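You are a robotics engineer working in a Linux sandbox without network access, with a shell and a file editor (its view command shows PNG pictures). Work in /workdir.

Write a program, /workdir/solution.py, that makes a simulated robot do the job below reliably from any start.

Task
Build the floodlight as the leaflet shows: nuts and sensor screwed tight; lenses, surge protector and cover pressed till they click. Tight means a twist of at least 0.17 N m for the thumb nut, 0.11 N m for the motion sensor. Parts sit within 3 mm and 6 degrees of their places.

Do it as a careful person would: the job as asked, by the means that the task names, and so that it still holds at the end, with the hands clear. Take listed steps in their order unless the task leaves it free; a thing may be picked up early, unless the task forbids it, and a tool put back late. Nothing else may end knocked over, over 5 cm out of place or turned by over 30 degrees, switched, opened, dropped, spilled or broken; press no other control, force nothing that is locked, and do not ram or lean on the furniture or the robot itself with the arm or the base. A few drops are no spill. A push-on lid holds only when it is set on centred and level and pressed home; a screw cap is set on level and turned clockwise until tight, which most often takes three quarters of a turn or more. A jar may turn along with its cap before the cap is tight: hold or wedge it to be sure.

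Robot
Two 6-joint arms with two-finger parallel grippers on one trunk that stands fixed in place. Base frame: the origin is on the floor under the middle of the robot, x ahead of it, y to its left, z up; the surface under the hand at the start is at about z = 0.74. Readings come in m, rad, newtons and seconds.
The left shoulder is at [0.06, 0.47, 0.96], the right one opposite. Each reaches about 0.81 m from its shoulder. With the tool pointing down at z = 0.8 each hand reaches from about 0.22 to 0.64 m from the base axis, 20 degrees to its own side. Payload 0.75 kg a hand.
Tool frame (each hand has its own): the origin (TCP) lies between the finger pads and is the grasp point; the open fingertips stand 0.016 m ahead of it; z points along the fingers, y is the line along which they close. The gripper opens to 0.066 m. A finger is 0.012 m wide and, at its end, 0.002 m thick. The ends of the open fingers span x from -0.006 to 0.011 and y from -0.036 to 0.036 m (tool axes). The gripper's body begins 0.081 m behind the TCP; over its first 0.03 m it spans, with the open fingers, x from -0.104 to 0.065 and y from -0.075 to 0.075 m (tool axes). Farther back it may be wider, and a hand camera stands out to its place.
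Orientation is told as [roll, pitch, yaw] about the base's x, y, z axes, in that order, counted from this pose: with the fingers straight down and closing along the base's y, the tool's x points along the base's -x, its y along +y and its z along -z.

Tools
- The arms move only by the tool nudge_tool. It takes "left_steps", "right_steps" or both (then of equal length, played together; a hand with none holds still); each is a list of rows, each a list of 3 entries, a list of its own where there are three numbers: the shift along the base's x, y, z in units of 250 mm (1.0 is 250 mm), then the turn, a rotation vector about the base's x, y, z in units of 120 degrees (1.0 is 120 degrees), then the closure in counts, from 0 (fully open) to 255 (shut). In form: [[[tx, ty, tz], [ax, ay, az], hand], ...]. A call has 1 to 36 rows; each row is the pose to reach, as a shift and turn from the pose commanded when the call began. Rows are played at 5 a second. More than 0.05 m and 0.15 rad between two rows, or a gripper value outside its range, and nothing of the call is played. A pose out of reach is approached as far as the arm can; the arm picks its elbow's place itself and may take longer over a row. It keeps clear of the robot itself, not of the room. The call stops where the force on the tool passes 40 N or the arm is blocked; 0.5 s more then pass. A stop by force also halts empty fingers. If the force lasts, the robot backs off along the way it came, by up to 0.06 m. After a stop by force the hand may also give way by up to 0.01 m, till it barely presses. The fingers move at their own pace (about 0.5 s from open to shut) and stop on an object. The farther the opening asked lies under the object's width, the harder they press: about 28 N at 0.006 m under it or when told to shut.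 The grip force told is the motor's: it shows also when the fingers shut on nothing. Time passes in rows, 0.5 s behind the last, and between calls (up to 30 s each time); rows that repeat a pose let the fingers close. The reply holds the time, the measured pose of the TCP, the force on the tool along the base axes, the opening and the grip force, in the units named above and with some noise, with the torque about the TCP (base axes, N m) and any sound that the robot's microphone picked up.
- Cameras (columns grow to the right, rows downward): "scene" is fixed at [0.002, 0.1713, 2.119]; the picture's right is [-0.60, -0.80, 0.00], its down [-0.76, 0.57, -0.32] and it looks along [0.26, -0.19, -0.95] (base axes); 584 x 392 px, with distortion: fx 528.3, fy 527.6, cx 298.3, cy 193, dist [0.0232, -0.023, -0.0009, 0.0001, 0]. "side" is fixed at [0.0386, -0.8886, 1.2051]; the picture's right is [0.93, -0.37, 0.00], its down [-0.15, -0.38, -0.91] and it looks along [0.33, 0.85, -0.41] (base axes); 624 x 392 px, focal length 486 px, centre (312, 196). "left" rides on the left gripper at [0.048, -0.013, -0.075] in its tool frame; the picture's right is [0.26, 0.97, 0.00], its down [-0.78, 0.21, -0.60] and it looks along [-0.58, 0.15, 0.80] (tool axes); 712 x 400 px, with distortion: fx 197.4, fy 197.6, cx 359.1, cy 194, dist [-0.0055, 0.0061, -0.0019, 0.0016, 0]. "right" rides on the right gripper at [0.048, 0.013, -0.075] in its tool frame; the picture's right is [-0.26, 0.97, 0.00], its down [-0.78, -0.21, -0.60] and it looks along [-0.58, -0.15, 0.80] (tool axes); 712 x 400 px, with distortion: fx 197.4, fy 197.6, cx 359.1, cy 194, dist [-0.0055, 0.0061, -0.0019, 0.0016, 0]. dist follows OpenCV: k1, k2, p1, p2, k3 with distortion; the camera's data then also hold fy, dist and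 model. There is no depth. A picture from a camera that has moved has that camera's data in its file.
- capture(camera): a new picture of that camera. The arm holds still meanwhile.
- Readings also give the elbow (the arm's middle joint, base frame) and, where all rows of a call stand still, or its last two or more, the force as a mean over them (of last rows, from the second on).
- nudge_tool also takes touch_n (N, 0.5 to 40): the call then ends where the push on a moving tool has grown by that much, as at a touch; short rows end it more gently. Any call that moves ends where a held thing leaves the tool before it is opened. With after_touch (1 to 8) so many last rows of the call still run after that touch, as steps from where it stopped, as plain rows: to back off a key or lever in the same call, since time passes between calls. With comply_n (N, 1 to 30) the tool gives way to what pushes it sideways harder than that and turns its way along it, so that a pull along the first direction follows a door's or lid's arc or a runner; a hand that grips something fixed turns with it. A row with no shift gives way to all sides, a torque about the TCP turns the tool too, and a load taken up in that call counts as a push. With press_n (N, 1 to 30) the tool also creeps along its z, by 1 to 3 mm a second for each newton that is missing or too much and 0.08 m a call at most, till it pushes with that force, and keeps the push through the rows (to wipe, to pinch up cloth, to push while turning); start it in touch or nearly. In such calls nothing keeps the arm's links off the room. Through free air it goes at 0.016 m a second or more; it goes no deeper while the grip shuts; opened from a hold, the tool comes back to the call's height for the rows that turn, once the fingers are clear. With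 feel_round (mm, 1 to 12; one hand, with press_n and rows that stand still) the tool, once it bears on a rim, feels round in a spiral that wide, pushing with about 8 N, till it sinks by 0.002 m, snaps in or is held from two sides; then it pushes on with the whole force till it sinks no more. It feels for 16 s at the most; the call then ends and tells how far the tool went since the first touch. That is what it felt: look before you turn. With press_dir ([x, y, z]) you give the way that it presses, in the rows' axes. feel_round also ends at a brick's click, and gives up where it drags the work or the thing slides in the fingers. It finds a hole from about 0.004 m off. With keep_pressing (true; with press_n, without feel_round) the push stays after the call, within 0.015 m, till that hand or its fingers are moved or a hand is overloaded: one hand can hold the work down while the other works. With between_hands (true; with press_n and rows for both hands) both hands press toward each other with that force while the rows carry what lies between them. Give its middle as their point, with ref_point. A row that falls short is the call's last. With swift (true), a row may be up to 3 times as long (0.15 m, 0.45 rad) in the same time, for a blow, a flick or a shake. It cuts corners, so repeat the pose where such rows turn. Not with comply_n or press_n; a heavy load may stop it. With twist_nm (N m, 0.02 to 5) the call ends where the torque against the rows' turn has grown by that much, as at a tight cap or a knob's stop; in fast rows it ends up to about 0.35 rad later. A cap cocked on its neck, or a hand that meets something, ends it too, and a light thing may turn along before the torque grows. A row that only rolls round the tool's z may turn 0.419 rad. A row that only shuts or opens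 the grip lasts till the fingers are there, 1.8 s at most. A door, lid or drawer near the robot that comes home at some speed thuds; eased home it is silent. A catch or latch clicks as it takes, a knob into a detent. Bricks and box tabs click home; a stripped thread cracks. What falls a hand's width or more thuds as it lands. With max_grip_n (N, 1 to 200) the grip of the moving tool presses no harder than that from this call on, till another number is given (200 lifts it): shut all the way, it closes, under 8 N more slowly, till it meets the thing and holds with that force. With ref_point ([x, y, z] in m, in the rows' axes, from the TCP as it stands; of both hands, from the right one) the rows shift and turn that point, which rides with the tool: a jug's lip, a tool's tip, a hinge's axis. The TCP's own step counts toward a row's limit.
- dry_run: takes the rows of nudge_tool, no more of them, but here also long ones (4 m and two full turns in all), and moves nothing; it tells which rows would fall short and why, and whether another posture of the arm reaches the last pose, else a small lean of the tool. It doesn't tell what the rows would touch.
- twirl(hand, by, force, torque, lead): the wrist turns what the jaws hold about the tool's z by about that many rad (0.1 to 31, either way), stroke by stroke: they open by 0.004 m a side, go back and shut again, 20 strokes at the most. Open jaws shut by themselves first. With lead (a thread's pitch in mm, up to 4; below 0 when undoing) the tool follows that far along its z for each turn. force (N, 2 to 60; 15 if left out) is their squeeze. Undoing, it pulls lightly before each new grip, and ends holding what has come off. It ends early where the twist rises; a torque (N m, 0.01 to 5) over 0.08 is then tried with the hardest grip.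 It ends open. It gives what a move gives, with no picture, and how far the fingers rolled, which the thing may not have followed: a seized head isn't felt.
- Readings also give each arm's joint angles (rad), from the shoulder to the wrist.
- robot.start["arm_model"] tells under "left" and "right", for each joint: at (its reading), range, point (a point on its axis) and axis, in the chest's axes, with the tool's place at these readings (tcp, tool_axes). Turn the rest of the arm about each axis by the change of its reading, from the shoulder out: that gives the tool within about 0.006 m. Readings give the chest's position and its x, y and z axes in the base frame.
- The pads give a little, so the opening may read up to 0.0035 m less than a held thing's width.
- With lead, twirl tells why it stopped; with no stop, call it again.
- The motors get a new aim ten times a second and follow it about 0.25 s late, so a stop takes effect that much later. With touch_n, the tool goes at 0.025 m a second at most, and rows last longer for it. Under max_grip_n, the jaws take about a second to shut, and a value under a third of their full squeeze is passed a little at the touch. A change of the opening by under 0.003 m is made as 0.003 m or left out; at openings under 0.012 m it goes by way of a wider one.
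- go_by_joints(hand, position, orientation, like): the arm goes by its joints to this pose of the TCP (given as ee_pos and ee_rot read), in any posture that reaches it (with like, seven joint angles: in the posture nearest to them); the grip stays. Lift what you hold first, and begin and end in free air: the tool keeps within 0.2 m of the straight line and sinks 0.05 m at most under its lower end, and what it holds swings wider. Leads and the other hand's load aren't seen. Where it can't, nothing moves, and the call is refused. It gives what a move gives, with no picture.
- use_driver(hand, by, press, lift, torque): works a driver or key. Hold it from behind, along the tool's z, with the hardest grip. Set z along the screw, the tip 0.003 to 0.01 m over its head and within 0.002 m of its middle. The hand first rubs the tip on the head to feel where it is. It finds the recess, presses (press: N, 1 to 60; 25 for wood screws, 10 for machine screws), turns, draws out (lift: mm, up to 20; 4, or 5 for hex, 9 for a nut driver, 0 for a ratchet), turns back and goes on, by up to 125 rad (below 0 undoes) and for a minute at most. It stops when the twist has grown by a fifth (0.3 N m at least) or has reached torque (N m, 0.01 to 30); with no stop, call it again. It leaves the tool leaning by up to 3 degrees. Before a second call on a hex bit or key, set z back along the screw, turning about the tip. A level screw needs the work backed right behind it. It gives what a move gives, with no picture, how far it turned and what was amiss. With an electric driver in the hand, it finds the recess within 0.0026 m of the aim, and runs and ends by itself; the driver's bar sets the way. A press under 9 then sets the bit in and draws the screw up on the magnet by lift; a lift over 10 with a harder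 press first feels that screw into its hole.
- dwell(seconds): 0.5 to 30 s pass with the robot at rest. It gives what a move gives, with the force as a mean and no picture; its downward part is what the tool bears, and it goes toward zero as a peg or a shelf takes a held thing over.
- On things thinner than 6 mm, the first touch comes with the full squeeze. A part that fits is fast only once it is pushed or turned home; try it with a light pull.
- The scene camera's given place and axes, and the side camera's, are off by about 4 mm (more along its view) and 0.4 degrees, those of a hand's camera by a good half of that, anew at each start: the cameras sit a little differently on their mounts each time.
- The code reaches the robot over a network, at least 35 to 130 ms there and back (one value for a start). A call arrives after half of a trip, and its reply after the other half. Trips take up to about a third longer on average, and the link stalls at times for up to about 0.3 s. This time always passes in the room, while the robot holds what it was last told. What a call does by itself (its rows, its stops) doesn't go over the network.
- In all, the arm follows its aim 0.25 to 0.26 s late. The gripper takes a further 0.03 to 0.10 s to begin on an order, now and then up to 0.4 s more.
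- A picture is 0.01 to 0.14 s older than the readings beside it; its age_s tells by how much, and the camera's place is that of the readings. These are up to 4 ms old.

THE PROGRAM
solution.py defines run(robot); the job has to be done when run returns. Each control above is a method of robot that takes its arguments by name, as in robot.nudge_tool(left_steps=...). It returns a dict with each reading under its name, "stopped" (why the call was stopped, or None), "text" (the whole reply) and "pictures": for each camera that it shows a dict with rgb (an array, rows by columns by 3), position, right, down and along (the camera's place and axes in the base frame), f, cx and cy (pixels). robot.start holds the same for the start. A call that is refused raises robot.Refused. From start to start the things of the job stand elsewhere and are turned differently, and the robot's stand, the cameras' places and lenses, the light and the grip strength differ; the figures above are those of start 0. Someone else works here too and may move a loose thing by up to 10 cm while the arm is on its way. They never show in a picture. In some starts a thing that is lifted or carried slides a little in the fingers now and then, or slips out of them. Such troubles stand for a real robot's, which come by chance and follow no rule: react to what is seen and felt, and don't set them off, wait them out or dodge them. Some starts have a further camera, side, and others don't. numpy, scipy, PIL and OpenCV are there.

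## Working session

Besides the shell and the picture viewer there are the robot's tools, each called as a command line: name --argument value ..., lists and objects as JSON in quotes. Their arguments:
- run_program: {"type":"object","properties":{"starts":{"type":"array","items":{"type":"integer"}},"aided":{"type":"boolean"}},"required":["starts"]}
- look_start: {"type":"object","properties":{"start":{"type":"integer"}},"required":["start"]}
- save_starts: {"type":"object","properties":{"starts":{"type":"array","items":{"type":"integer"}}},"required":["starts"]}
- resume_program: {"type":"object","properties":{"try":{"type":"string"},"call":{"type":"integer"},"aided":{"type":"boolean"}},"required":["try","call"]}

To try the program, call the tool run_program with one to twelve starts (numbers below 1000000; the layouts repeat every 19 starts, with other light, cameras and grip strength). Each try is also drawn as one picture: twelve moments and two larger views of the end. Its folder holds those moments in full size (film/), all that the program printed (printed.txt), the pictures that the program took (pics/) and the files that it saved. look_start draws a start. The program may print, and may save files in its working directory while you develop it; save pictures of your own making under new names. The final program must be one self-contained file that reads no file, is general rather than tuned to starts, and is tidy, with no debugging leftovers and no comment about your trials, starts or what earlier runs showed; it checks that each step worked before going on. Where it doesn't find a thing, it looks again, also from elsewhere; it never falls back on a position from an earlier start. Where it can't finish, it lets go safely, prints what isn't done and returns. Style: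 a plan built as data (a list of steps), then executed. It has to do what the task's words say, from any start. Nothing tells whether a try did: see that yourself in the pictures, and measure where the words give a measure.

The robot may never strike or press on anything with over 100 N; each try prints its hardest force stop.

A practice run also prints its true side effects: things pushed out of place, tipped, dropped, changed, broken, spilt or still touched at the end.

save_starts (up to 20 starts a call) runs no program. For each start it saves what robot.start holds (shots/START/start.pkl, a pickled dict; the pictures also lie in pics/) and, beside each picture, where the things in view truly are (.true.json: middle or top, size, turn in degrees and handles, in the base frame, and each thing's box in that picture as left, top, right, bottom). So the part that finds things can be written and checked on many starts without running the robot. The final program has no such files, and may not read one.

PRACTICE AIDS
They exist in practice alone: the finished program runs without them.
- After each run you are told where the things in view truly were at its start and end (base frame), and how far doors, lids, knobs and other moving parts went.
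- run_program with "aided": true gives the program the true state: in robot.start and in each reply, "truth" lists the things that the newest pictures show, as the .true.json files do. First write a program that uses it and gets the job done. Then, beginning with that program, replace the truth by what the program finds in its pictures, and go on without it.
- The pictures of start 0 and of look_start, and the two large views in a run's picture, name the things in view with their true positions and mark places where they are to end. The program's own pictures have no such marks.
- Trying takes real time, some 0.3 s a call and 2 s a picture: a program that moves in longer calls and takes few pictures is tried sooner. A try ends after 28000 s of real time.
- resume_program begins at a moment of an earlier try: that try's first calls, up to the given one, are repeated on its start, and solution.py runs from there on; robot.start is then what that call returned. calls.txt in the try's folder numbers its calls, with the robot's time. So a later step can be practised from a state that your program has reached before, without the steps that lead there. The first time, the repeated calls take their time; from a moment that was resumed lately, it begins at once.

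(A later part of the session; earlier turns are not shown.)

```bash
cd /workdir && cat src/d_arm.py src/e_plan.py src/f_chart.py
```

```text
# --------------------------------------------------------------------------------------------- arm

JOINTS = [0, 1, 3, 4, 5, 6]
STIFFNESS = np.array([43e3, 265e3, 227e3, 78e3, 37e3, 10.4e3])      # N mm for each radian
ERROR_SIZES = np.r_[np.array([1.5, 0.4, 0.4, 3.5, 3.5, 3.5]) * DEG,  # the joints' zeros
                    8, 8, 2.5,                                       # the arm's place
                    2.5, 2.5, 2.5, np.full(3, 0.3 * DEG)]            # the camera's mount
ROLL_RANGE = 155 * DEG
LIGHT_GRIP, FIRM_GRIP = 9, 200
FULL_OPENING, FINGER_REACH, WRIST_LENGTH, WRIST_REACH = 66.1, 16.0, 200.0, 590.0


class Arm:
    """One arm with its camera. Poses are true ones, as far as the calibration knows them."""

    def __init__(self, robot, name):
        self.robot, self.name = robot, name
        model, chest = robot.start["arm_model"][name], np.array(robot.start["chest position"])
        self.zero = np.array(model["at"])[JOINTS]
        self.axes = unit(np.array(model["axis"])[JOINTS])
        self.pivots = (np.array(model["point"])[JOINTS] + chest) * 1000
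        self.zero_tool = pose((model["tcp"] + chest) * 1000, rotation_vector(np.array(model["tool_axes"]).T))
        self.mount = inverse(self.zero_tool) @ View(robot.start["pictures"][name]).pose
        self.errors, self.covariance = np.zeros(len(ERROR_SIZES)), np.diag(ERROR_SIZES ** 2)
        self.joints = self.zero     # as they are read
        self.aim = self.zero        # as they are meant to be
        self.command = self.zero    # as they are told to be: ahead of the aim by sag, friction and load
        self.load = np.zeros(6)
        self.opening, self.closure, self.grip = FULL_OPENING, 0, FIRM_GRIP
        self.sounds = ""
        self.read(robot.start)

    # kinematics

    def forward(self, joints):
        """The tool's pose and its Jacobian for these joint angles."""
        frame, axes, pivots = np.eye(4), [], []
        for axis, pivot, angle in zip(self.axes, self.pivots, joints - self.zero):
            axes.append(frame[:3, :3] @ axis)
            pivots.append(carry(frame, pivot))
            turn = cv2.Rodrigues(axis * angle)[0]
            frame = frame @ pose(pivot - turn @ pivot, turn)
        tool = frame @ self.zero_tool
        return tool, np.c_[np.cross(axes, tool[:3, 3] - pivots), axes].T

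    def tool_at(self, joints, errors):
        return pose(errors[6:9]) @ self.forward(joints + errors[:6])[0]

    def camera_at(self, errors):
        return self.tool_at(self.joints, errors) @ self.mount @ untwist(errors[9:])

    @property
    def tool(self):
        return self.tool_at(self.joints, self.errors)

    def stretch(self, tool):
        """The way from the shoulder to the wrist."""
        return carry(tool, (0, 0, -WRIST_LENGTH)) - self.pivots[1] - self.errors[6:9]

    def roll(self, tool):
        """How far the hand is turned from its middle position, anticlockwise as seen from above."""
        x, y, _ = self.stretch(tool)
        return wrapped(heading(tool @ FINGERS_DOWN) - np.arctan2(y, x))

    def within_reach(self, tool):
        """That pose, leaned towards the shoulder as far as the wrist needs it."""
        for _ in range(120):
            way = self.stretch(tool)
            if np.linalg.norm(way) < WRIST_REACH:
                break
            tool = pose(tool[:3, 3], cv2.Rodrigues(unit(np.cross(way, UP)) * DEG / 2)[0] @ tool[:3, :3])
        return tool

    def solve(self, goal):
        """The joint readings at which the tool has that pose."""
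        joints = self.zero.copy()
        (x, y, _), (start_x, start_y, _) = self.stretch(goal), self.stretch(self.zero_tool)
        joints[0] += self.axes[0, 2] * wrapped(np.arctan2(y, x) - np.arctan2(start_y, start_x))
        joints[5] += self.axes[5, 2] * (self.roll(goal) - self.roll(self.zero_tool))
        for _ in range(50):
            tool, jacobian = self.forward(joints)
            miss = difference(pose(-self.errors[6:9]) @ goal, tool)
            if np.abs(miss).max() < 1e-5:
                return joints - self.errors[:6]
            step = np.linalg.lstsq(jacobian, miss, rcond=None)[0]
            joints += step / max(1, 3 * np.abs(step).max())
        raise Trouble(f"the {self.name} arm doesn't reach {goal[:3, 3].round()}")

    # senses

    def read(self, reply):
        reading = Rotation.from_euler("xyz", reply[f"{self.name}_ee_rot"]).as_matrix()
        self.joints = np.array(reply[f"{self.name}_joint angles"])[JOINTS]
        self.refine_joints(pose(np.array(reply[f"{self.name}_ee_pos"]) * 1000, reading) @ FINGERS_DOWN)
        self.opening = reply[f"{self.name}_gripper_width"] * 1000
        self.sounds += reply["text"]

    def heard_click(self):
        return "snap" in self.sounds or "click" in self.sounds

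    def refine_joints(self, reading):
        """The tool's pose is read more finely than the joints are."""
        weights = np.array([10, 10, 10, 3000, 3000, 3000])
        tool, jacobian = self.forward(self.joints)
        slopes, miss = jacobian * weights[:, None], difference(reading, tool) * weights
        self.joints = self.joints + np.linalg.solve(slopes.T @ slopes + 2e5 * np.eye(6), slopes.T @ miss)

    def look(self):
        reply = self.robot.capture(camera=self.name)
        self.sounds += reply["text"]
        view = View(reply["pictures"][self.name])
        self.refine_joints(view.pose @ inverse(self.mount))
        view.pose, view.foreground = self.camera_at(self.errors), [(finger_shape(self.opening), self.tool)]
        return view

    def sighting(self, seen, frame, errors):
        """The twist between a sighting and the pose that these errors foretell, with its slopes."""
        def miss(trial):
            return twist(inverse(self.camera_at(trial) @ seen) @ frame)

        here = miss(errors)
        return here, np.array([(miss(errors + d) - here) / d.sum() for d in np.diag(ERROR_SIZES / 100)]).T

    def doubt(self, view, frame):
        """The covariance of the place where something at that pose appears."""
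        slopes = self.sighting(inverse(view.pose) @ frame, frame, self.errors)[1]
        return slopes @ self.covariance @ slopes.T

    def calibrate(self, view, fit, frame):
        """Learns the arm's errors from the fit of something that truly is at that pose."""
        seen, before = inverse(view.pose) @ fit.pose, self.errors
        self.covariance[6:9, 6:9] += np.diag([0.4, 0.4, 0.2]) ** 2
        noise = fit.covariance + spread(0.15, 0.15, 0.2, 0.12, 0.12, 0.08)
        for _ in range(3):
            miss, slopes = self.sighting(seen, frame, self.errors)
            gain = self.covariance @ slopes.T @ np.linalg.inv(slopes @ self.covariance @ slopes.T + noise)
            self.errors = before - gain @ (miss + slopes @ (before - self.errors))
        self.covariance = self.covariance - gain @ slopes @ self.covariance
        view.pose, view.foreground = self.camera_at(self.errors), [(finger_shape(self.opening), self.tool)]

    # motion

    def lead(self, joints, sense):
        """How far the commands have to be ahead of joints that move in that sense, from -1 to 1."""
        load = 0.3 + np.linalg.norm(self.stretch(self.forward(joints)[0])[:2]) / 860
        sag, friction = np.array([[0, 3 + 17 * load, 10, 0, 0, 0], [1.5, 15 * load, 6, 0, 0, 0]]) / 1000
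        return friction * np.clip(sense, -1, 1) - sag

    def anchor(self):
        """Makes the commanded pose known again; rows only count from it."""
        self.aim, self.command, self.load = self.joints, self.joints, np.zeros(6)
        command = self.joints + self.lead(self.joints, 0)
        tool = self.forward(command)[0] @ FINGERS_DOWN
        self.read(self.robot.go_by_joints(hand=self.name, position=(tool[:3, 3] / 1000).tolist(),
                                          orientation=Rotation.from_matrix(tool[:3, :3]).as_euler("xyz").tolist(),
                                          like=np.insert(command, 2, 0).tolist()))
        self.command = command

    def play(self, commands, step=45.0, turn=0.125, rest=0, **options):
        """Leads the commanded pose along straight lines through these joint angles; gives what stopped it."""
        origin, rows = self.forward(self.command)[0], []
        for first, second in zip([self.command, *commands], commands):
            start, middle, end = (self.forward(joints)[0] for joints in (first, (first + second) / 2, second))
            angle = np.linalg.norm(difference(middle, start)[3:]) + np.linalg.norm(difference(end, middle)[3:])
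            count = int(max(np.linalg.norm(end[:3, 3] - start[:3, 3]) / step, angle / turn)) + 1
            for share in np.arange(1, count + 1) / count:
                tool = self.forward(first + share * (second - first))[0]
                tool[:3, 3] = start[:3, 3] + share * (end[:3, 3] - start[:3, 3])
                change = difference(tool, origin)
                rows.append([(change[:3] / 250).tolist(), (change[3:] / (120 * DEG)).tolist(), self.closure])
        rows += rows[-1:] * rest
        if len(rows) > 36:
            commands = commands if len(commands) > 1 else [(self.command + commands[0]) / 2, *commands]
            return self.play(commands[:-1], step, turn) or self.play(commands[-1:], step, turn, rest, **options)
        reply = self.robot.nudge_tool(**{f"{self.name}_steps": rows}, **options)
        self.read(reply)
        self.command = commands[-1]
        if reply["stopped"] or "out of reach" in reply["text"]:
            self.anchor()
        return reply["stopped"]

    def move(self, *goals, **options):
        """Goes through free air along straight lines."""
        commands = []
        for goal in goals:
            before, self.aim = self.aim, self.solve(self.within_reach(goal))
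            commands.append(self.aim + self.lead(self.aim, 1000 * (self.aim - before)))
        self.load = np.zeros(6)
        stopped = self.play(commands, **options)
        if stopped:
            raise Trouble(f"the {self.name} arm has {stopped}")

    def travel(self, goal, height):
        """Goes to a pose with the tool at least that high on its way across."""
        self.move(*[raised(tool, height - tool[2, 3]) for tool in (self.tool, goal) if tool[2, 3] < height - 3],
                  goal, rest=1)

    def miss(self, goal, point):
        """The way that a point of the tool's frame still has to go: x, y, z and the turn about z."""
        return difference(goal @ pose(point), self.tool @ pose(point))[[0, 1, 2, 5]]

    def steer(self, goal, point, gain=0.7, slack=0.0, step=6.0, force=0.0):
        """One small step of that point: the shoulder sets its height, the wrist all else."""
        jacobian = self.forward(self.joints + self.errors[:6])[1]
        jacobian[:3] += np.cross(jacobian[3:].T, self.tool[:3, :3] @ point).T
        slopes, miss = jacobian[[0, 1, 2, 5]], self.miss(goal, point)
        way = np.clip(miss * (gain, gain, abs(miss[2]) > slack, gain), -step, step)
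        swing = np.linalg.solve(slopes[:, [1, 3, 4, 5]], way)[0] * (way[2] != 0)
        change = np.eye(6)[1] * (self.joints[1] + swing - self.aim[1])
        aside = slopes[[0, 1, 3]]
        change[3:] = np.linalg.solve(aside[:, 3:], way[[0, 1, 3]] - aside[:, 1] * (change[1] + gain * (swing - change[1])))
        lead = self.command - self.aim - self.load
        self.aim, self.load = self.aim + change, -force * jacobian[2] / STIFFNESS
        senses = [np.sign(force or -way[2])] * 2 if force or way[2] else (-0.55, 0.55)
        lead[1] = np.clip(self.command[1] - self.joints[1], *(self.lead(self.aim, sense)[1] for sense in senses))
        self.play([self.aim + lead + self.load], step=8, rest=int(force > 5))
        return self.miss(goal, point)

    def bear(self, force):
        """Stays where it is and pushes down with that force."""
        self.steer(self.tool, (0, 0, 0), gain=0, slack=1, force=force)

    def settle(self, goal, point, aside, upright, tries=7):
        """Steers till the point is within these distances."""
        miss = self.miss(goal, point)
        for _ in range(tries):
            if max(np.linalg.norm(miss[:2]), abs(miss[3]) * 80) < aside and abs(miss[2]) < upright:
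                break
            miss = self.steer(goal, point, slack=upright, step=8)

    def spin(self, angle):
        """Rolls the hand anticlockwise; gives the clockwise twist, in newton metres, with which it ends."""
        change = np.eye(6)[5] * angle * np.sign(self.axes[5, 2])
        self.aim = self.aim + change
        self.play([self.command + change], turn=0.4, rest=1)
        return (self.joints - self.command)[5] * np.sign(self.axes[5, 2]) * STIFFNESS[5] / 1000

    def open(self, width, rest=1):
        self.closure = int(255 * np.clip(1 - width / FULL_OPENING, 0, 1))
        self.play([self.command], rest=rest, max_grip_n=self.grip)

    def squeeze(self, grip):
        """Shuts the fingers with at most so many newtons."""
        if (self.closure, self.grip) != (255, grip):
            self.grip = grip
            self.open(0, rest=2)


# -------------------------------------------------------------------------------------------- plan

@dataclass(eq=False)
class Kind:
    """A kind of part; the fingers close across its width."""
    name: str
    looks: list         # the shapes as which it may show
    size: tuple         # width, length, height
    tips: float         # how far over its underside the fingertips hold it
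    turns: int          # how many turns about its upright axis leave it the same
    rest: float = 0.0   # how far over the table it waits
    traits: tuple = ()  # for a small part, the range of each of the traits that Chart.traits tells

    def mismatch(self, traits):
        return np.linalg.norm((traits - np.clip(traits, *np.transpose(self.traits))) / TRAIT_UNITS)


ROUND = 24
TRAIT_UNITS = np.array([0.06, 0.06, 15, 1.5, 0.04])
BOARD = Kind("diode board", BOARD_LOOKS, (44, 200, 3), -4.0, 2, rest=16)
PLATE = Kind("lens plate", PLATE_LOOKS, (40, 200, 6), -1.5, 2, rest=16)
NUT = Kind("thumb nut", NUT_LOOKS, (24.5, 24.5, 13), 4.0, ROUND,
           traits=((0, 0.6), (0.1, 1.3), (50, 99), (14, 25), (0, 0.2)))
LENS = Kind("lens", LENS_LOOKS, (24, 24, 18), 9.0, ROUND,
            traits=((0.97, 1.1), (0.06, 0.22), (62, 99), (22.5, 24.8), (0, 0.06)))
SURGE = Kind("surge protector", SURGE_LOOKS, (24, 24, 24), 12.0, 4,
             traits=((0.6, 1.3), (-1.5, -0.15), (35, 99), (0, 30), (0, 1)))
DRIVER = Kind("lamp driver", DRIVER_LOOKS, (36, 70, 22), 11.0, 2)
COVER = Kind("gear cover", COVER_LOOKS, (48, 121, 30), 14.0, 2)
SENSOR = Kind("motion sensor", SENSOR_LOOKS, (32, 32, 29), 4.5, ROUND,
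              traits=((0.95, 1.1), (0.05, 0.26), (15, 50), (26, 31), (0, 0.1)))
MAT = Kind("body on its mat", [MAT_SHAPE + BODY_SHAPE], (200, 320, 3), 0, 1)
BODY = Kind("body", [BODY_SHAPE], (150, 270, 27), 0, 1)
LEAFLET = Kind("leaflet", [LEAFLET_SHAPE], (600, 430, 120), 0, 1)


@dataclass(eq=False)
class Step:
    """One part to be put on the body."""
    kind: Kind
    seat: tuple         # where its underside ends, in the body's frame
    entry: float        # the height at which it meets what guides it
    left: float         # the height over its seat from which on it is guided
    fastening: str      # "lay", "press" or "screw"
    amount: float = 0   # the greatest push in newtons, or the twist in newton metres
    turns: float = 0    # how many turns its thread runs freely


PLAN = [
    Step(BOARD, (ROW_X, 0, PAD_Z), STUD_Z, 3, "lay"),
    Step(PLATE, (ROW_X, 0, PAD_Z + 3), STUD_Z, 3, "lay"),
    *[Step(NUT, (ROW_X, y, PAD_Z + 9), STUD_Z, 7.3, "screw", 0.17, 6) for y in (-STUD_Y, STUD_Y)],
    *[Step(LENS, (ROW_X, n * LENS_PITCH, PAD_Z + 3), PAD_Z + 9, 3.6, "press", 26) for n in range(-2, 3)],
    Step(SURGE, (38, 6, FLOOR_Z), POCKET_Z, 3.6, "press", 26),
    Step(DRIVER, (38, 68, FLOOR_Z), POCKET_Z, 2.5, "lay"),
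    Step(COVER, (38, 48.5, FLOOR_Z), FLOOR_Z + 24, 7, "press", 26),
    Step(SENSOR, (38, -72, BOSS_Z), BOSS_Z + 9.5, 8.5, "screw", 0.11, 3),
]


@dataclass(eq=False)
class Thing:
    """A part where it was last seen."""
    kind: Kind
    pose: np.ndarray

    def distance(self, points):
        """How far these points are from it."""
        local, size = carry(inverse(self.pose), points), np.array(self.kind.size)
        radius = size[0] / 2 * (self.kind.turns == ROUND)
        aside = np.linalg.norm(np.maximum(np.abs(local[..., :2]) - size[:2] / 2 + radius, 0), axis=-1) - radius
        return np.maximum(aside, local[..., 2] - size[2])


# ------------------------------------------------------------------------------------------ search

CELL = 2.0


def grid_points(centre, half):
    """A level grid at about the height of the parts' tops."""
    xs, ys = (middle + CELL * np.arange(-int(way / CELL), int(way / CELL) + 1) for middle, way in zip(centre, half))
    return np.stack(np.broadcast_arrays(xs[:, None], ys, TABLE + 16), -1)


def blurred(image, width):
    return cv2.GaussianBlur(image.astype(np.float32), (0, 0), width / CELL)


def warmth(rgb):
    return np.log(rgb[..., 0] / rgb[..., 2])


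def marks(rgb):
    """How much greyer, brighter and yellower than the wood each colour is, from 0 to 1."""
    warmer = warmth(rgb) - warmth(WOOD)
    return np.clip(np.dstack([-5 * warmer - 0.6, rgb.mean(2) / 90 - 1.25, 4 * warmer - 0.6]), 0, 1).astype(np.float32)


class Chart:
    """A picture laid flat on the table and evened out by the colour of its wood."""

    def __init__(self, view, centre, half):
        self.view, self.centre, self.points = view, centre, grid_points(centre, half)
        pixels = view.project(self.points)
        rgb = sample(view.rgb, pixels) + 1
        tint = np.log(rgb[..., :2] / rgb[..., 1:])
        brown = view.shows(pixels) & (tint > 0.08).all(-1) & (tint < 0.5).all(-1)
        if brown.sum() < 100:
            raise Trouble("the table isn't seen")
        wood = blurred(brown & (np.abs(tint - np.median(tint[brown], 0)) < 0.1).all(-1), 3) > 0.8
        weights = np.dstack([wood] * 3) + 1e-5
        self.rgb = rgb * WOOD * blurred(weights, 40) / blurred(rgb * weights, 40)
        self.rgb[~view.shows(pixels)] = WOOD
        self.blank(view.foreground)

    def render(self, scene, points):
        depth, colour = self.view.cast(scene, unit(points - self.view.pose[:3, 3]).reshape(-1, 3))
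        return depth.reshape(points.shape[:2]), colour.reshape(points.shape)

    def blank(self, scene):
        """Paints out what is already known."""
        self.rgb[blurred(np.isfinite(self.render(scene, self.points)[0]), 3) > 0.1] = WOOD

    def blank_mat(self):
        self.rgb[blurred(self.rgb[..., 1] > 1.1 * self.rgb[..., ::2].max(2), 3) > 0.12] = WOOD

    def match(self, kind):
        """The score and the level pose with which a large thing suits the chart best; its holes count most."""
        found, picture, height = [], cv2.pyrDown(marks(self.rgb)), TABLE + kind.rest
        for yaw in np.linspace(0, 2 * np.pi / kind.turns, (24 + kind.size[1] // 5) // kind.turns, endpoint=False):
            frame = level(*self.centre, height, yaw)
            half = np.round((np.abs(frame[:2, :2]) @ kind.size[:2] / 2 + 14) / (2 * CELL)) * 2 * CELL
            template = marks(self.render([(kind.looks[0], frame)], grid_points(self.centre, half)[::2, ::2])[1])
            nearness = blurred(template.max(2), 4)
            window = np.float32((nearness > 0.06) + 6 * (nearness > 0.45) * (template.max(2) == 0))
            template = blurred(template, 1)
            common = sum(cv2.filter2D(picture[..., n], -1, template[..., n]) for n in range(3))
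            scores = 2 * common / (cv2.filter2D((picture ** 2).sum(2), -1, window) + (template ** 2).sum())
            x, y, _ = self.points[::2, ::2].reshape(-1, 3)[scores.argmax()]
            found.append((scores.max(), level(x, y, height, yaw)))
        return max(found, key=lambda match: match[0])

    def spots(self):
        """The places of all small things that stand out, each with its traits."""
        odd = marks(self.rgb).max(2)
        scores = blurred(odd, 7) - blurred(odd, 16)
        peaks = (scores == cv2.dilate(scores, np.ones((17, 17)))) & (scores > 0.27)
        return [(point, self.traits(point)) for point in self.points[peaks]]

    def traits(self, point):
        """A spot's middle against its rim, its coldest tint, its darkest shade, its width and its squareness."""
        offsets = (self.points - point) @ (1, 1j, 0)
        rgb, offsets = self.rgb[np.abs(offsets) < 22], offsets[np.abs(offsets) < 22]
        light, radius = rgb.mean(1), np.abs(offsets)
        rim = np.median(light[(radius > 6) & (radius < 10)])
        bright = np.clip(2 * (light - WOOD.mean()) / max(rim - WOOD.mean(), 20) - 0.5, 1e-6, 1) * (radius < 18)
        offsets = offsets - np.average(offsets, weights=bright)
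        return np.array([light[radius < 4.5].min() / rim, np.percentile(warmth(rgb[radius < 18]), 5),
                         np.percentile(light, 4), 2 * CELL * np.sqrt(bright.sum() / np.pi),
                         abs(bright @ offsets ** 4) / (bright @ np.abs(offsets) ** 4)])

    def parts(self, kinds, mistakes):
        """One thing for each of these kinds, as far as they show. Earlier mistakes count against their places."""
        things = []
        for kind in sorted((kind for kind in kinds if not kind.traits), key=lambda kind: -kind.size[1]):
            score, frame = self.match(kind)
            if sum(thing.kind is kind and apart(thing.pose, frame) < 20 for thing in mistakes) > 1:
                self.blank([(kind.looks[0], frame)])
                score, frame = self.match(kind)
            if score > 0.72:
                things.append(Thing(kind, frame))
                self.blank([(kind.looks[0], frame)])
        small, spots = [kind for kind in kinds if kind.traits], self.spots()
        costs = np.array([[min(kind.mismatch(traits) + 2 * sum(
            thing.kind is kind and thing.distance(point) < 6 for thing in mistakes), 7)
            for point, traits in spots] for kind in small]).reshape(len(small), len(spots))
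        return things + [Thing(small[row], level(*spots[column][0][:2], TABLE))
                         for row, column in zip(*linear_sum_assignment(costs)) if costs[row, column] < 7]

    def leaflet(self):
        """The pose of the leaflet's foot, with x pointing away from the robot."""
        bright = self.rgb.mean(2) > 150
        labels = cv2.connectedComponents(bright.astype(np.uint8))[1]
        sheet = bright & (labels == np.bincount(labels[bright], minlength=1).argmax())
        columns = np.flatnonzero(sheet.any(0))
        if len(columns) * CELL < 280:
            return None
        foot = self.points[sheet.argmax(0)[columns], columns]
        slope = np.median(foot[40:, 0] - foot[:-40, 0]) / (40 * CELL)
        offsets = foot[:, 0] - slope * foot[:, 1]
        return level(*foot[np.abs(offsets - np.median(offsets)) < 5, :2].mean(0), TABLE, -np.arctan(slope))
```

```bash
cd /workdir && cat src/g_job.py && cat build.py && cat dev/hooks.py && cat lg
```

```text
# --------------------------------------------------------------------------------------------- job

CARRY_HEIGHT = TABLE + 75
LEANS = np.array([0, 4, -4, 8, -8, 12, -12, 16, -16, 22, -22, 30, -30]) * DEG
STEEPEST_LEAN = {"screw": 9 * DEG, "press": 17 * DEG, "lay": 23 * DEG}
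EASY_REACH = 570.0
RELAY_COST = 14
PROBES = [(0, 0), (0, 0), (1, 0), (0, 1), (-1, 0), (0, -1)]
ATTEMPTS = 8


def grasp(kind, lean):
    """The tool's pose in the frame of the part that it holds."""
    contact = level(0, 0, kind.tips + 4 + 5 * abs(lean), np.pi / 2) @ pose(turn=(0, lean, 0))
    return contact @ FINGERS_DOWN @ pose((0, 0, 4 - FINGER_REACH))


def hand_points(opening):
    """Points on the outside of the fingers and on the gripper's body, in the tool's frame."""
    fingers = [(x, side * (opening / 2 + 3 + 0.37 * back), FINGER_REACH - back)
               for back in (0, 8, 16, 30, 50) for x in (-6 - back / 10, 2, 11 + back / 4) for side in (-1, 1)]
    housing = [(65, 18, -85), (57, 18, -81), (24, 75, -81), (-24, 75, -81), (26, 59, -55), (-26, 59, -55),
               (-60, 30, -95), (-104, 30, -100), (-104, 30, -140), (80, 40, -130), (24, 75, -110), (-24, 75, -110)]
    return np.array(fingers + [(x, side * y, z) for x, y, z in housing for side in (-1, 1)])


def platform_distance(points):
    """How far these points keep off the platform that the arms stand on."""
    return np.maximum(points[..., 0] - 178, points[..., 2] - 845).min(-1)


@dataclass
class Approach:
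    """A way for a hand to be at a part."""
    cost: float
    arm: Arm
    lean: float
    frame: np.ndarray   # the part's pose, turned to suit the hand


def route(starts, ends):
    """The cost and the two approaches of the best grasp that takes a part from one pose to another."""
    return min(((start.cost + end.cost, start, end) for start, end in zip(starts, ends)), key=lambda way: way[0])


class Job:
    """What is known of the table, and the skills that work on it."""

    def __init__(self, robot):
        self.robot = robot
        self.arms = [Arm(robot, "left"), Arm(robot, "right")]
        self.arm = None
        self.body = self.mat = self.leaflet = None
        self.loose = []         # the parts on the table
        self.mistakes = []      # the parts that weren't where they seemed to be
        self.done = []          # the steps that have worked
        self.assembly = list(BODY_SHAPE)
        self.held = None        # the part in the fingers, with its pose in the tool's frame
        self.origin = None      # where it was taken from
        self.step = None        # the step at hand
        self.approach = None    # how the hand is to be at its seat
        self.seat = None        # the seat's pose, turned to suit the hand
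        self.placed = False     # whether the part is on its seat
        self.turned = 0.0       # how far it is screwed on

    def use(self, arm):
        """Only one arm is over the table at a time."""
        if self.arm not in (arm, None):
            self.park(self.arm)
        self.arm = arm

    def park(self, arm):
        side = np.sign(arm.pivots[1, 1])
        arm.travel(level(300, 600 * side, TABLE + 270, 0.4 * side) @ FINGERS_DOWN, TABLE + 170)

    def charts(self):
        """The table as the fixed camera sees it and then, piece by piece, as the hands do."""
        self.use(None)
        yield Chart(View(self.robot.capture(camera="scene")["pictures"]["scene"]), (470, 0), (290, 600))
        for arm in self.arms:
            self.use(arm)
            side = np.sign(arm.pivots[1, 1])
            for x, y in ((280, 400), (500, 400), (500, 120), (280, 120)):
                arm.travel(level(x, y * side, TABLE + 190) @ pose(turn=(0, -0.4, 0)) @ FINGERS_DOWN, TABLE + 170)
                yield Chart(arm.look(), (x + 40, y * side), (170, 200))

    def survey(self, wanted):
        """Finds the body and the loose parts; goes on looking till the wanted kind is among them."""
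        kinds, self.loose = [step.kind for step in PLAN if step not in self.done], []
        for chart in self.charts():
            foot = None if self.leaflet else chart.leaflet()
            self.leaflet = self.leaflet if foot is None else Thing(LEAFLET, foot)
            chart.blank([(LEAFLET_SHAPE, self.leaflet.pose)] if self.leaflet else [])
            if not (self.arm and self.body):
                self.locate_body(chart)
            if self.body:
                chart.blank([(self.assembly, self.body.pose)] + [(t.kind.looks[0], t.pose) for t in self.loose])
                chart.blank_mat()
                for thing in chart.parts(kinds, self.mistakes):
                    kinds.remove(thing.kind)
                    self.loose.append(thing)
                if any(thing.kind is wanted for thing in self.loose):
                    return
        raise Trouble(f"no {wanted.name} is found")

    def locate_body(self, chart):
        """Finds the body at first, and again if it has been moved."""
        doubt = spread(4, 4, 0.1, 0.01, 0.01, 3)
        if self.body and chart.view.fit(self.assembly, self.body.pose, doubt / 4).score > 0.5:
            return
        kind = replace(BODY, looks=[self.assembly]) if self.body else MAT
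        if self.body:
            chart.blank_mat()
        fit = chart.view.fit_any(kind.looks, chart.match(kind)[1], doubt)
        if fit.score > 0.45:
            self.body = Thing(BODY, level(*fit.pose[:2, 3], TABLE, heading(fit.pose)))
            self.mat = self.mat or Thing(MAT, self.body.pose)

    def sight_body(self, view, parts=(), extra=()):
        """Fits the body, which these parts may hide."""
        doubt = self.arm.doubt(view, self.body.pose) + spread(1.5, 1.5, 1, 0.3, 0.3, 0.5)
        scene = [(MAT_SHAPE, self.mat.pose), *parts]
        return view.fit([*self.assembly, *extra], self.body.pose, doubt, scene)

    def calibrate(self, arm):
        """Looks at the body in several postures."""
        self.use(arm)
        side, seen = np.sign(arm.pivots[1, 1]), 0
        for x, y, z, yaw, lean in ((-70, 60, 150, -30, 0), (-20, 60, 95, -100, 0), (20, 50, 90, -165, 0),
                                   (-50, 70, 85, -50, -28), (-60, 20, 85, 25, 0)):
            goal = level(x, y * side, z, yaw * side * DEG) @ pose(turn=(0, lean * DEG, 0)) @ FINGERS_DOWN
            arm.move(pose(self.body.pose[:3, 3]) @ goal, rest=2)
            view = arm.look()
            fit = self.sight_body(view, extra=MAT_SHAPE)
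            if fit.score > 0.55:
                arm.calibrate(view, fit, self.body.pose)
                seen += 1
        if seen < 3:
            raise Trouble(f"the {arm.name} hand doesn't see the body")

    def obstacles(self):
        built = [Thing(step.kind, self.body.pose @ level(*step.seat)) for step in self.done]
        return [self.body, *built, *self.loose]

    def leaflet_distance(self, points):
        """How far these points keep off the leaflet, which leans back."""
        x, y, z = np.moveaxis(carry(inverse(self.leaflet.pose if self.leaflet else level(2000, 0, 0)), points), -1, 0)
        return np.maximum(0.45 * z - 0.89 * x, np.abs(y) - LEAFLET.size[1] / 2)

    def approaches(self, arm, thing, frame, gap):
        """For each lean, the best way for that arm to be at a part with its fingers that far off it."""
        kind, hand = thing.kind, hand_points(thing.kind.size[0] + 2 * gap)
        ways = [Approach(np.inf, arm, lean, frame) for lean in LEANS]
        upright = raised(level(*frame[:3, 3]) @ FINGERS_DOWN, 30)
        if np.linalg.norm(arm.stretch(upright)) > WRIST_REACH + 105:
            return ways
        upright = arm.within_reach(upright)
        as_read = arm.forward(arm.solve(upright))[0] @ inverse(upright)
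        others = [other for other in self.obstacles() if other is not thing and other.distance(frame[None, :3, 3]) > 3]
        frames = [frame @ level(0, 0, 0, 2 * np.pi * n / kind.turns) for n in range(kind.turns)]
        for way in ways:
            tools = np.array(frames) @ grasp(kind, way.lean)
            points = np.array([carry(tool, hand) for tool in tools])
            room = np.min([other.distance(points) for other in others] + [self.leaflet_distance(points) / 2 - 4], (0, 2))
            rolls = np.array([arm.roll(tool) for tool in tools])
            stretch = np.linalg.norm([arm.stretch(tool) for tool in tools], axis=1)
            costs = (abs(way.lean) / (5 * DEG) + rolls ** 2 + np.maximum(10 - room, 0) ** 2 / 5
                     + 2 * (stretch / WRIST_REACH) ** 6 + np.maximum(stretch - EASY_REACH, 0) / 3)
            costs[(stretch > WRIST_REACH + 5) | (np.abs(rolls) > ROLL_RANGE) | (platform_distance(points) < 4)
                  | (platform_distance(carry(as_read, points)) < 7)] = np.inf
            way.cost, way.frame = costs.min(), frames[costs.argmin()]
        return ways

    def ways(self, thing, frame, gap):
        return [way for arm in self.arms for way in self.approaches(arm, thing, frame, gap)]

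    def free_spots(self, thing):
        """Clear places on the table between the arms, the best first."""
        kind = thing.kind
        outline = np.array(list(itertools.product((-0.5, 0, 0.5), np.linspace(-0.5, 0.5, 9), (0,)))) * kind.size
        yaws = (0,) if kind.turns == ROUND else np.arange(4) * np.pi / 2 / kind.turns
        spots = [level(x, y, TABLE, yaw) for x in range(240, 420, 12) for y in range(-156, 157, 12) for yaw in yaws]
        points = np.array([carry(spot, outline) for spot in spots])
        room = np.min([other.distance(points) for other in self.obstacles() if other is not thing]
                      + [4 * self.mat.distance(points), points[..., 0] - 190], (0, 2))
        far = np.array([max(np.linalg.norm(spot[:2, 3] - arm.pivots[1, :2]) for arm in self.arms) for spot in spots])
        costs = np.maximum(far - 560, 0) + 4 * np.maximum(40 - room, 0) + np.maximum(275 - points[..., 0].mean(1), 0)
        chosen = []
        for index in np.argsort(costs + far / 10):
            spot = spots[index]
            if room[index] > 14 and len(chosen) < 10 and all(np.abs(twist(spot) - twist(other)) @ (1, 1, 0, 0, 0, 40) > 30
                                                             for other in chosen):
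                chosen.append(spot)
        return chosen

    def find(self, thing, frame, reach, turn):
        """Looks for a part at about that pose."""
        kind, view = thing.kind, self.arm.look()
        doubt = spread(reach, reach, 1 + kind.rest * reach / 12, 0.3, 0.3, turn if kind.turns < ROUND else 0.01)
        fit = view.fit_any(kind.looks, frame, doubt, [(MAT_SHAPE, self.mat.pose), (self.assembly, self.body.pose)])
        if fit.score < 0.55:
            self.mistakes.append(thing)
            raise Trouble(f"the {kind.name} isn't where it was seen")
        return level(*fit.pose[:3, 3], heading(fit.pose))

    def pick(self, thing, approach):
        arm, kind, hold = approach.arm, thing.kind, grasp(thing.kind, approach.lean)
        width, length, height = kind.size
        self.use(arm)
        arm.closure = 0
        arm.travel(raised(approach.frame @ hold @ pose((length / 8, 0, 0)), 50 + length / 4), CARRY_HEIGHT + 25)
        frame = self.find(thing, approach.frame, 9, 20 if kind.traits else 6)
        arm.closure = int(255 * max(0, 1 - (width + 13) / FULL_OPENING))
        arm.move(raised(frame @ hold, height - kind.tips + 9), step=25, rest=1)
        frame = self.find(thing, frame if kind.rest else raised(frame, thing.pose[2, 3] - frame[2, 3]), 1.5, 1)
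        goal = raised(frame @ hold, max(0, TABLE - frame[2, 3] - kind.tips))
        arm.move(raised(goal, 4), step=7)
        arm.settle(goal, (0, 0, 12), 0.9, 2)
        arm.squeeze(FIRM_GRIP)
        self.loose = [other for other in self.loose if other is not thing]
        x, _, z = carry(inverse(arm.tool), frame[:3, 3])
        self.held, self.origin = Thing(kind, pose((x, 0, z), inverse(hold)[:3, :3])), frame
        self.check_grip()

    def check_grip(self):
        if not -4 < self.arm.opening - self.held.kind.size[0] < 3:
            kind, self.held = self.held.kind, None
            raise Trouble(f"the {kind.name} isn't in the fingers")

    def sight_part(self, view):
        """Sees how the part sits in the fingers."""
        kind, tool = self.held.kind, self.arm.tool
        doubt = spread(0.4, 1.5, 1.0, *((2.5, 0.5, 0.5) if kind.turns < ROUND else (0.3, 0.3, 0.01)))
        fit = view.fit_any(kind.looks, tool @ self.held.pose, doubt, [(self.assembly, self.body.pose)])
        if fit.score < 0.5:
            raise Trouble(f"the {kind.name} isn't seen in the fingers")
        self.held.pose = inverse(tool) @ fit.pose

    def bring(self, frame):
        goal = frame @ inverse(self.held.pose)
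        self.arm.travel(goal, CARRY_HEIGHT + goal[2, 3] - frame[2, 3])
        self.check_grip()

    def part(self):
        return self.arm.tool @ self.held.pose

    def holding(self, frame):
        """The tool's pose that has the part at that pose, and the part's place in the tool's frame."""
        return frame @ inverse(self.held.pose), self.held.pose[:3, 3]

    def release(self):
        self.held = None
        self.arm.open(self.arm.opening + 8, rest=2)
        self.arm.move(raised(self.arm.tool, 45), step=12, rest=1)

    def put_down(self, frame):
        self.bring(raised(frame, 14))
        self.lower(raised(frame, -3))
        thing = Thing(self.held.kind, level(*self.part()[:2, 3], frame[2, 3], heading(frame)))
        self.arm.bear(0)
        self.release()
        return thing

    def fetch(self, step):
        """Takes up a part in a grasp that suits its seat, by way of the table if one grasp won't do."""
        self.survey(step.kind)
        thing = min((thing for thing in self.loose if thing.kind is step.kind), key=lambda thing: thing.pose[1, 3])
        for _ in range(3):
            starts, ends = self.ways(thing, thing.pose, 6), self.ways(thing, self.body.pose @ level(*step.seat), 3)
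            for way in ends:
                way.cost += 100 * (abs(way.lean) > STEEPEST_LEAN[step.fastening])
            cost, start, end = route(starts, ends)
            last = True
            for spot in self.free_spots(thing) if cost > RELAY_COST else ():
                ways = self.ways(thing, spot, 6)
                first_leg = route(starts, ways)
                total = RELAY_COST + first_leg[0] / 2 + route(ways, ends)[0]
                if total < cost:
                    cost, start, end, last = total, *first_leg[1:], False
            if cost > 100:
                break
            self.pick(thing, start)
            if last:
                self.approach, self.seat = end, end.frame
                return
            thing = self.put_down(end.frame)
        self.mistakes.append(thing)
        raise Trouble(f"no hand can take the {step.kind.name} to its seat")

    def sight_seat(self, view, part):
        """Sees where the seat is now, with the step's part at about that pose; the body may have slid."""
        fit = self.sight_body(view, [(self.step.kind.looks[0], part)])
< truncated lines 293-294 >
...rouble("the body isn't seen")
        local = inverse(self.body.pose) @ self.seat
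        self.seat = fit.pose @ level(*self.step.seat, np.round(heading(local) / (15 * DEG)) * 15 * DEG)
        self.body.pose = level(*fit.pose[:2, 3], TABLE, heading(fit.pose))

    def sight(self):
        view = self.arm.look()
        self.sight_seat(view, self.part())
        self.sight_part(view)

    def lower(self, frame):
        """Lowers the part till it rests; gives the height that is left."""
        height, stalls = np.inf, 0
        while height > 0.3 and stalls < 2:
            miss = self.arm.steer(*self.holding(frame), gain=0, step=5, force=1 + 3 * stalls)
            stalls, height = (stalls + 1) * (height + miss[2] < 0.6), -miss[2]
            self.check_grip()
        return height

    def insert(self, step):
        depth = step.entry - step.seat[2]
        self.bring(raised(self.seat, depth + 24))
        self.sight()
        self.arm.move(self.holding(raised(self.seat, depth + 12))[0], step=6, rest=1)
        for x, y in PROBES:
            self.sight()
            aim = level(x, y, 0) @ self.seat
            self.arm.settle(*self.holding(raised(aim, depth + 6)), 0.6, 3.5)
            self.arm.steer(*self.holding(raised(aim, depth)), step=9, force=1)
            if self.lower(aim) < step.left:
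                return
            self.arm.move(self.holding(raised(self.seat, depth + 11))[0], step=10, rest=1)
        raise Trouble(f"the {step.kind.name} doesn't go in")

    def lay(self, step):
        self.arm.bear(0)
        self.release()

    def push(self):
        for force in (12, 18, 24):
            if self.arm.heard_click():
                break
            self.arm.bear(force)
        self.arm.bear(0)
        return self.arm.heard_click()

    def press(self, step):
        """Pushes the part home in the grip or, failing that, with the shut fingertips."""
        home = self.push()
        self.release()
        if not home:
            arm, tip = self.arm, (2, 0, FINGER_REACH)
            arm.squeeze(FIRM_GRIP)
            top = pose(carry(self.seat, (0, 0, step.kind.size[2])), arm.tool[:3, :3]) @ inverse(pose(tip))
            arm.move(raised(top, 10), step=10)
            arm.settle(raised(top, 6), tip, 1, 3.5)
            arm.steer(top, tip, force=3)
            home = self.push()
            self.release()
            arm.open(FULL_OPENING)
        if not home:
            raise Trouble(f"the {step.kind.name} hasn't clicked")

    def regrip(self, kind):
        """Lets go of a part on its thread, winds the wrist back and takes it again."""
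        arm, hold = self.arm, raised(grasp(kind, 0), 2)

        def centre(aside):
            arm.settle(level(*self.seat[:3, 3], heading(arm.tool @ inverse(hold))) @ hold, (0, 0, 10), aside, 3)

        arm.open(kind.size[0] + 16)
        centre(2.5)
        arm.spin(ROLL_RANGE - arm.roll(arm.tool))
        self.sight_seat(arm.look(), raised(self.seat, 3))
        centre(1.0)
        arm.bear(0)
        arm.open(0)
        self.check_grip()

    def screw(self, step):
        """Spins the part down in a light grip, then tightens it bit by bit in a firm one."""
        arm, torques, free = self.arm, [0.0], step.turns * 2 * np.pi - 1
        arm.bear(0)
        while np.mean(torques[-3:]) < step.amount + 0.09 and sum(t > step.amount for t in torques[-12:]) < 9:
            if self.turned > 2 * free:
                raise Trouble(f"the {step.kind.name} doesn't get tight")
            if arm.roll(arm.tool) < 0.1 - ROLL_RANGE:
                self.regrip(step.kind)
            loose = self.turned < free - 0.2
            arm.squeeze(LIGHT_GRIP if loose else FIRM_GRIP)
            angle = free - self.turned if loose else 0.06 if torques[-1] > 0.07 else 0.2
            angle = min(angle, arm.roll(arm.tool) + ROLL_RANGE)
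            torque = arm.spin(-angle)
            torques.append(0 if loose else torque - 0.06)
            self.turned += angle
        arm.spin(0.03)
        self.release()

    def inspect(self, step):
        """Looks at the part on its seat; gives its shape."""
        view = self.arm.look()
        self.sight_seat(view, self.seat)
        seat = self.seat @ level(0, 0, 0, heading(self.body.pose) - heading(self.seat))
        doubt = spread(1, 1, 2, 2, 2, 1) if step.kind.turns < ROUND else spread(1, 1, 2, 0.3, 0.3, 0.01)
        fit = view.fit_any(step.kind.looks, seat, doubt, [(self.assembly, self.body.pose)])
        miss = twist(inverse(seat) @ fit.pose)
        seated = fit.score > 0.45 and np.linalg.norm(miss[:3]) < 3 and np.linalg.norm(miss[3:]) < 5 * DEG
        if not seated and step.fastening != "press":
            raise Trouble(f"the {step.kind.name} doesn't sit right")
        return fit.shape

    def attempt(self, step):
        """Does a step, or what is left of it."""
        placed, self.placed = self.placed, False
        if placed:
            self.pick(Thing(step.kind, self.seat), replace(self.approach, frame=self.seat))
        else:
            self.fetch(step)
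            self.arm.sounds, self.turned = "", 0.0
        if not placed or step.fastening == "lay":
            self.insert(step)
        self.placed = True
        getattr(self, step.fastening)(step)
        self.assembly += [solid.moved(*step.seat) for solid in self.inspect(step)]
        self.done.append(step)

    def let_go(self):
        """Leaves the hand empty and clear."""
        if self.held and not self.placed:
            self.check_grip()
            self.put_down(self.origin)
        elif self.arm and self.arm.tool[2, 3] < CARRY_HEIGHT:
            self.release()

    def persist(self, action, *arguments):
        """Tries an action till it works; gives whether it has."""
        for attempt in range(ATTEMPTS):
            try:
                if attempt:
                    self.let_go()
                action(*arguments)
                return True
            except (Trouble, self.robot.Refused) as trouble:
                print(f"Trouble: {trouble}")
        return False

    def prepare(self):
        for arm in self.arms:
            arm.anchor()
            self.park(arm)
        self.survey(PLAN[0].kind)
        for arm in self.arms[::-1]:
            self.calibrate(arm)

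    def carry_out(self, step):
        self.step, self.placed = step, False
        return self.persist(self.attempt, step)

    def finish(self):
        self.let_go()
        self.use(None)


def run(robot):
    job = Job(robot)
    if job.persist(job.prepare):
        for step in PLAN:
            if not job.carry_out(step):
                break
    job.persist(job.finish)
    left = [step.kind.name for step in PLAN if step not in job.done]
    print("Not done: " + ", ".join(left) if left else "The floodlight is built.")
"""build.py [final] | [until=N] [from=RUN:STEP] [extra=FILE]"""
import sys,glob,pickle
o=dict((a.split('=')+[1])[:2] for a in sys.argv[1:])
s=''.join(open(f).read() for f in sorted(glob.glob('/workdir/src/*.py')))
if 'final' not in o:
    res=None
    if 'from' in o:
        run,step=o['from'].split(':'); d=glob.glob(f'/workdir/runs/{run}*')[0]
        L=pickle.load(open(d+'/log.pkl','rb')); off=int(open(d+'/calls.txt').read().strip().split('\n')[-1].split()[0])-max(l.get('n',0) for l in L)
        l=[l for l in L if l['kind']=='state' and l['step']==int(step)][0]; res=pickle.dumps(l['state']); print('resume',d,'at call',l['n']+off)
    s+=open('/workdir/dev/hooks.py').read()+f"RESUME={res!r}\nUNTIL={o.get('until',99)}\nONLY=[{o.get('only','')}]\n"
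    if 'extra' in o: s+=open(o['extra']).read()
open('/workdir/solution.py','w').write(s); compile(s,'s','exec')


# ---- DEV HOOKS
import pickle, traceback, time as _time
np.set_printoptions(suppress=True, linewidth=200, precision=2)
LOG=[]; TXT=[]; CUR={'calls':0,'truth':[],'clock':0}
def say(*a): TXT.append('%4d %6.1f '%(CUR['calls'],CUR['clock'])+' '.join(('%.2f'%x if isinstance(x,float) else str(x)) for x in a))
SIX=np.array([1,1,1,57.3,57.3,57.3])
class Spy:
    def __init__(s,robot): s.r=robot; s.start=robot.start; s.Refused=robot.Refused
    def __getattr__(s,name):
        def call(**kw):
            o=getattr(s.r,name)(**kw); CUR['calls']+=1; CUR['clock']=o.get('clock',CUR['clock']); CUR['truth']=o.get('truth',CUR['truth'])
            LOG.append(dict(kind='call',name=name,kw=kw,n=CUR['calls'],o=dict(o,pictures={k:dict(v) for k,v in o['pictures'].items()})))
            extra=[l for l in o['text'].split('\n') if not l.startswith(('clock','left_','right_','chest','left joints','right joints'))]
            if name!='capture':
                n=kw.get('hand') or ('left' if 'left_steps' in kw else 'right'); CUR['F']=np.array(o.get(n+'_mean force',o[n+'_contact_force'])); CUR['T']=o[n+'_torque']; CUR['grip']=o[n+'_grip_force']
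                if extra or o['stopped']: say('  TEXT',name,o['stopped'],extra)
            return o
        return call
def true_pose(t): return CUR.get('shift',np.eye(4))@level(t['centre'][0]*1000,t['centre'][1]*1000,t['foot_top_z'][0]*1000,(t['yaw']+90)*DEG)
def true_of(kind,near):
    c=[t for t in CUR['truth'] if t['name'].endswith(kind.name)]
    if not c: return None
    t=min(c,key=lambda t:apart(true_pose(t),near)); return np.r_[true_pose(t)[:3,3]-near[:3,3],t['tilt'],t['yaw']].round(1)
def wrap(cls,name,after=None,before=None):
    if not hasattr(cls,name): return
    f=getattr(cls,name)
    def g(self,*a,**k):
        if before: before(self,*a,**k)
        r=f(self,*a,**k)
        if after: after(self,r,*a,**k)
        return r
    setattr(cls,name,g)
KINDS_=[BOARD,PLATE,NUT,LENS,SURGE,DRIVER,COVER,SENSOR]
def _name(shape): return next(('%s/%d'%(k.name.split()[-1],i) for k in KINDS_ for i,v in enumerate(k.looks) if v is shape),'body')
def _fit(v,r,shape,frame,cov,scene=(),**k):
    j=CUR['job']
    say('  fit',_name(r.shape),float(r.score),(twist(inverse(frame)@r.pose)*SIX).round(1))
    LOG.append(dict(kind='fit',n=CUR['calls'],why=[f.name for f in traceback.extract_stack()[-7:]],shape=_name(r.shape),frame=frame,cov=cov,pose=r.pose,score=r.score,cam=v.pose,done=[ALL.index(s) for s in j.done],scene=[(_name(s),p) for s,p in scene],tool=j.arm and j.arm.tool,opening=j.arm and j.arm.opening,body=j.body and j.body.pose,mat=j.mat and j.mat.pose))
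ALL=list(PLAN)
wrap(View,'fit',lambda v,r,shape,*a,**k: _name(shape)=='body' and _fit(v,r,shape,*a,**k))
wrap(View,'fit_any',_fit)
def _play(a,r,commands,*x,**k): LOG.append(dict(kind='play',n=CUR['calls'],arm=a.name,cmd=commands,q=a.joints.copy(),tool=a.tool))
wrap(Arm,'play',_play)
def _mj(a,r,*g,**k): say('    mv',a.name[0],a.tool[:3,3].round(),'miss',(difference(a.tool,g[-1])*SIX).round(1),'e',((a.joints-a.command)*1000).round().astype(int))
wrap(Arm,'move',_mj)
def _steer(a,r,goal,point,*x,**k):
    j=CUR['job']; say('    st',k.get('force',''),(-r*[1,1,1,57]).round(1),'e',((a.joints-a.command)*1000).round().astype(int),'F',CUR['F'].round().astype(int),*(['z %.1f'%(j.part()[2,3]-TABLE),'true',true_of(j.held.kind,j.part())] if j.held else []))
wrap(Arm,'steer',_steer)
wrap(Arm,'open',lambda a,r,*x,**k: say('    open',x,a.opening,CUR['grip']))
wrap(Job,'calibrate',lambda j,r,a: say('CAL',a.name,a.errors[:6]/DEG,a.errors[6:9],a.mount[:3,:3]@a.errors[9:12],np.sqrt(np.diag(a.covariance))[6:12]))
wrap(Job,'find',lambda j,r,t,*a,**k: say('  found',r[:3,3].round(1),'true',true_of(t.kind,r)))
wrap(Job,'sight_part',lambda j,r,v,*a: say('  held',j.held.pose[:3,3].round(1),'part',(twist(inverse(j.body.pose)@j.part())*SIX).round(1),'true',true_of(j.held.kind,j.part())))
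wrap(Job,'pick',None,lambda j,t,a: say(' PICK',t.kind.name,t.pose[:3,3].round(),a.arm.name,'lean',a.lean/DEG,'yaw',heading(a.frame)/DEG+90,'cost',a.cost))
wrap(Job,'put_down',None,lambda j,f,*a: say(' PUT',f[:3,3]))
def _state(j): return dict(shift=CUR.get('shift',np.eye(4)),body=j.body.pose,mat=j.mat.pose,leaflet=j.leaflet and j.leaflet.pose,done=[PLAN.index(s) for s in j.done],arm=j.arm and j.arms.index(j.arm),arms=[{k:(v.copy() if hasattr(v,'copy') else v) for k,v in vars(a).items() if k not in('robot','sounds')} for a in j.arms])
def true_body():
    t=[t for t in CUR['truth'] if t['name']=='floodlight body']
    return t and (np.round(np.array(t[0]['centre'])*1000),t[0]['yaw'],t[0]['tilt'])
def _spin(a,r,angle):
    j=CUR['job']; say('    turn',float(angle),float(j.turned),'g',CUR['grip'],'w %.1f'%a.opening,'tq',float(r),'e',((a.joints-a.command)*1000).round().astype(int),'at',carry(inverse(j.seat)@a.tool,(0,0,16)).round(1),true_of(j.step.kind,j.seat))
wrap(Arm,'spin',_spin)
def _survey(j,r,kind):
    bad=[(t.kind.name,t.pose[:2,3].round()) for t in j.loose if CUR['truth'] and (true_of(t.kind,t.pose) is None or np.linalg.norm(true_of(t.kind,t.pose)[:2])>25)]
    say(' SURVEY',len(j.loose),'of',len(PLAN)-len(j.done),'BAD' if bad else '',bad,'body',(twist(j.body.pose)*SIX)[[0,1,5]].round(1),true_body())
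wrap(Job,'survey',_survey)
def _loc(j,r,c):
    if 'shift' not in CUR and j.body and true_body(): CUR['shift']=j.body.pose@inverse(level(*(true_body()[0][:2]-(0,9)),TABLE))
wrap(Job,'locate_body',_loc)
def _step0(j,s): say('STEP',PLAN.index(s),s.kind.name); LOG.append(dict(kind='state',n=CUR['calls'],step=PLAN.index(s),state=_state(j)))
wrap(Job,'carry_out',lambda j,r,s: say('DONE',s.kind.name,'true',true_of(s.kind,j.body.pose@level(*s.seat))),_step0)
wrap(Job,'__init__',None,lambda j,r: CUR.update(job=j))
wrap(Trouble,'__init__',None,lambda t,*a: say('TROUBLE',*a))
_run=run
def _resume(robot):
    S=pickle.loads(RESUME); init=Arm.__init__; saved=iter(S['arms'])
    Arm.__init__=lambda a,robot,name: vars(a).update(next(saved),robot=robot,sounds='')
    j=Job(robot); Arm.__init__=init
    j.arm=None if S['arm'] is None else j.arms[S['arm']]; j.body=Thing(BODY,S['body']); j.mat=Thing(MAT,S['mat']); j.leaflet=Thing(LEAFLET,S['leaflet']); j.done=[PLAN[i] for i in S['done']]
    j.assembly+=[b.moved(*s.seat) for s in j.done for b in s.kind.looks[0]]; CUR['shift']=S['shift']
    for s in PLAN[len(j.done):]:
        if not j.carry_out(s): break
    j.finish()
def run(robot):
    LOG.clear(); TXT.clear(); CUR.clear(); CUR.update(calls=0,truth=[],clock=0); del PLAN[UNTIL:]
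    if ONLY and len(PLAN)==13: PLAN[:]=[PLAN[i] for i in ONLY]
    LOG.append(dict(kind='start',o=dict(robot.start,pictures={k:dict(v) for k,v in robot.start['pictures'].items()})))
    try: (_resume if RESUME else _run)(Spy(robot))
    except Exception: say(traceback.format_exc()); print(traceback.format_exc()[-600:])
    finally:
        pickle.dump(LOG,open('log.pkl','wb')); open('log.txt','w').write('\n'.join(TXT)+'\n'); print('calls',CUR['calls'],'clock',CUR['clock'])
#!/bin/bash
# lg RUN [from-step] [to-step] [grep -v pattern]
sed -e 's/  */ /g' -e 's/\[ /[/g' $(ls -d runs/$1* | head -1)/log.txt | awk -v a="STEP ${2} " -v b="STEP ${3:-99} " -v all="$2" 'all==""||index($0,a){p=1} index($0,b){exit} p' | grep -Ev "${4:- mv }" | cut -c1-330
```

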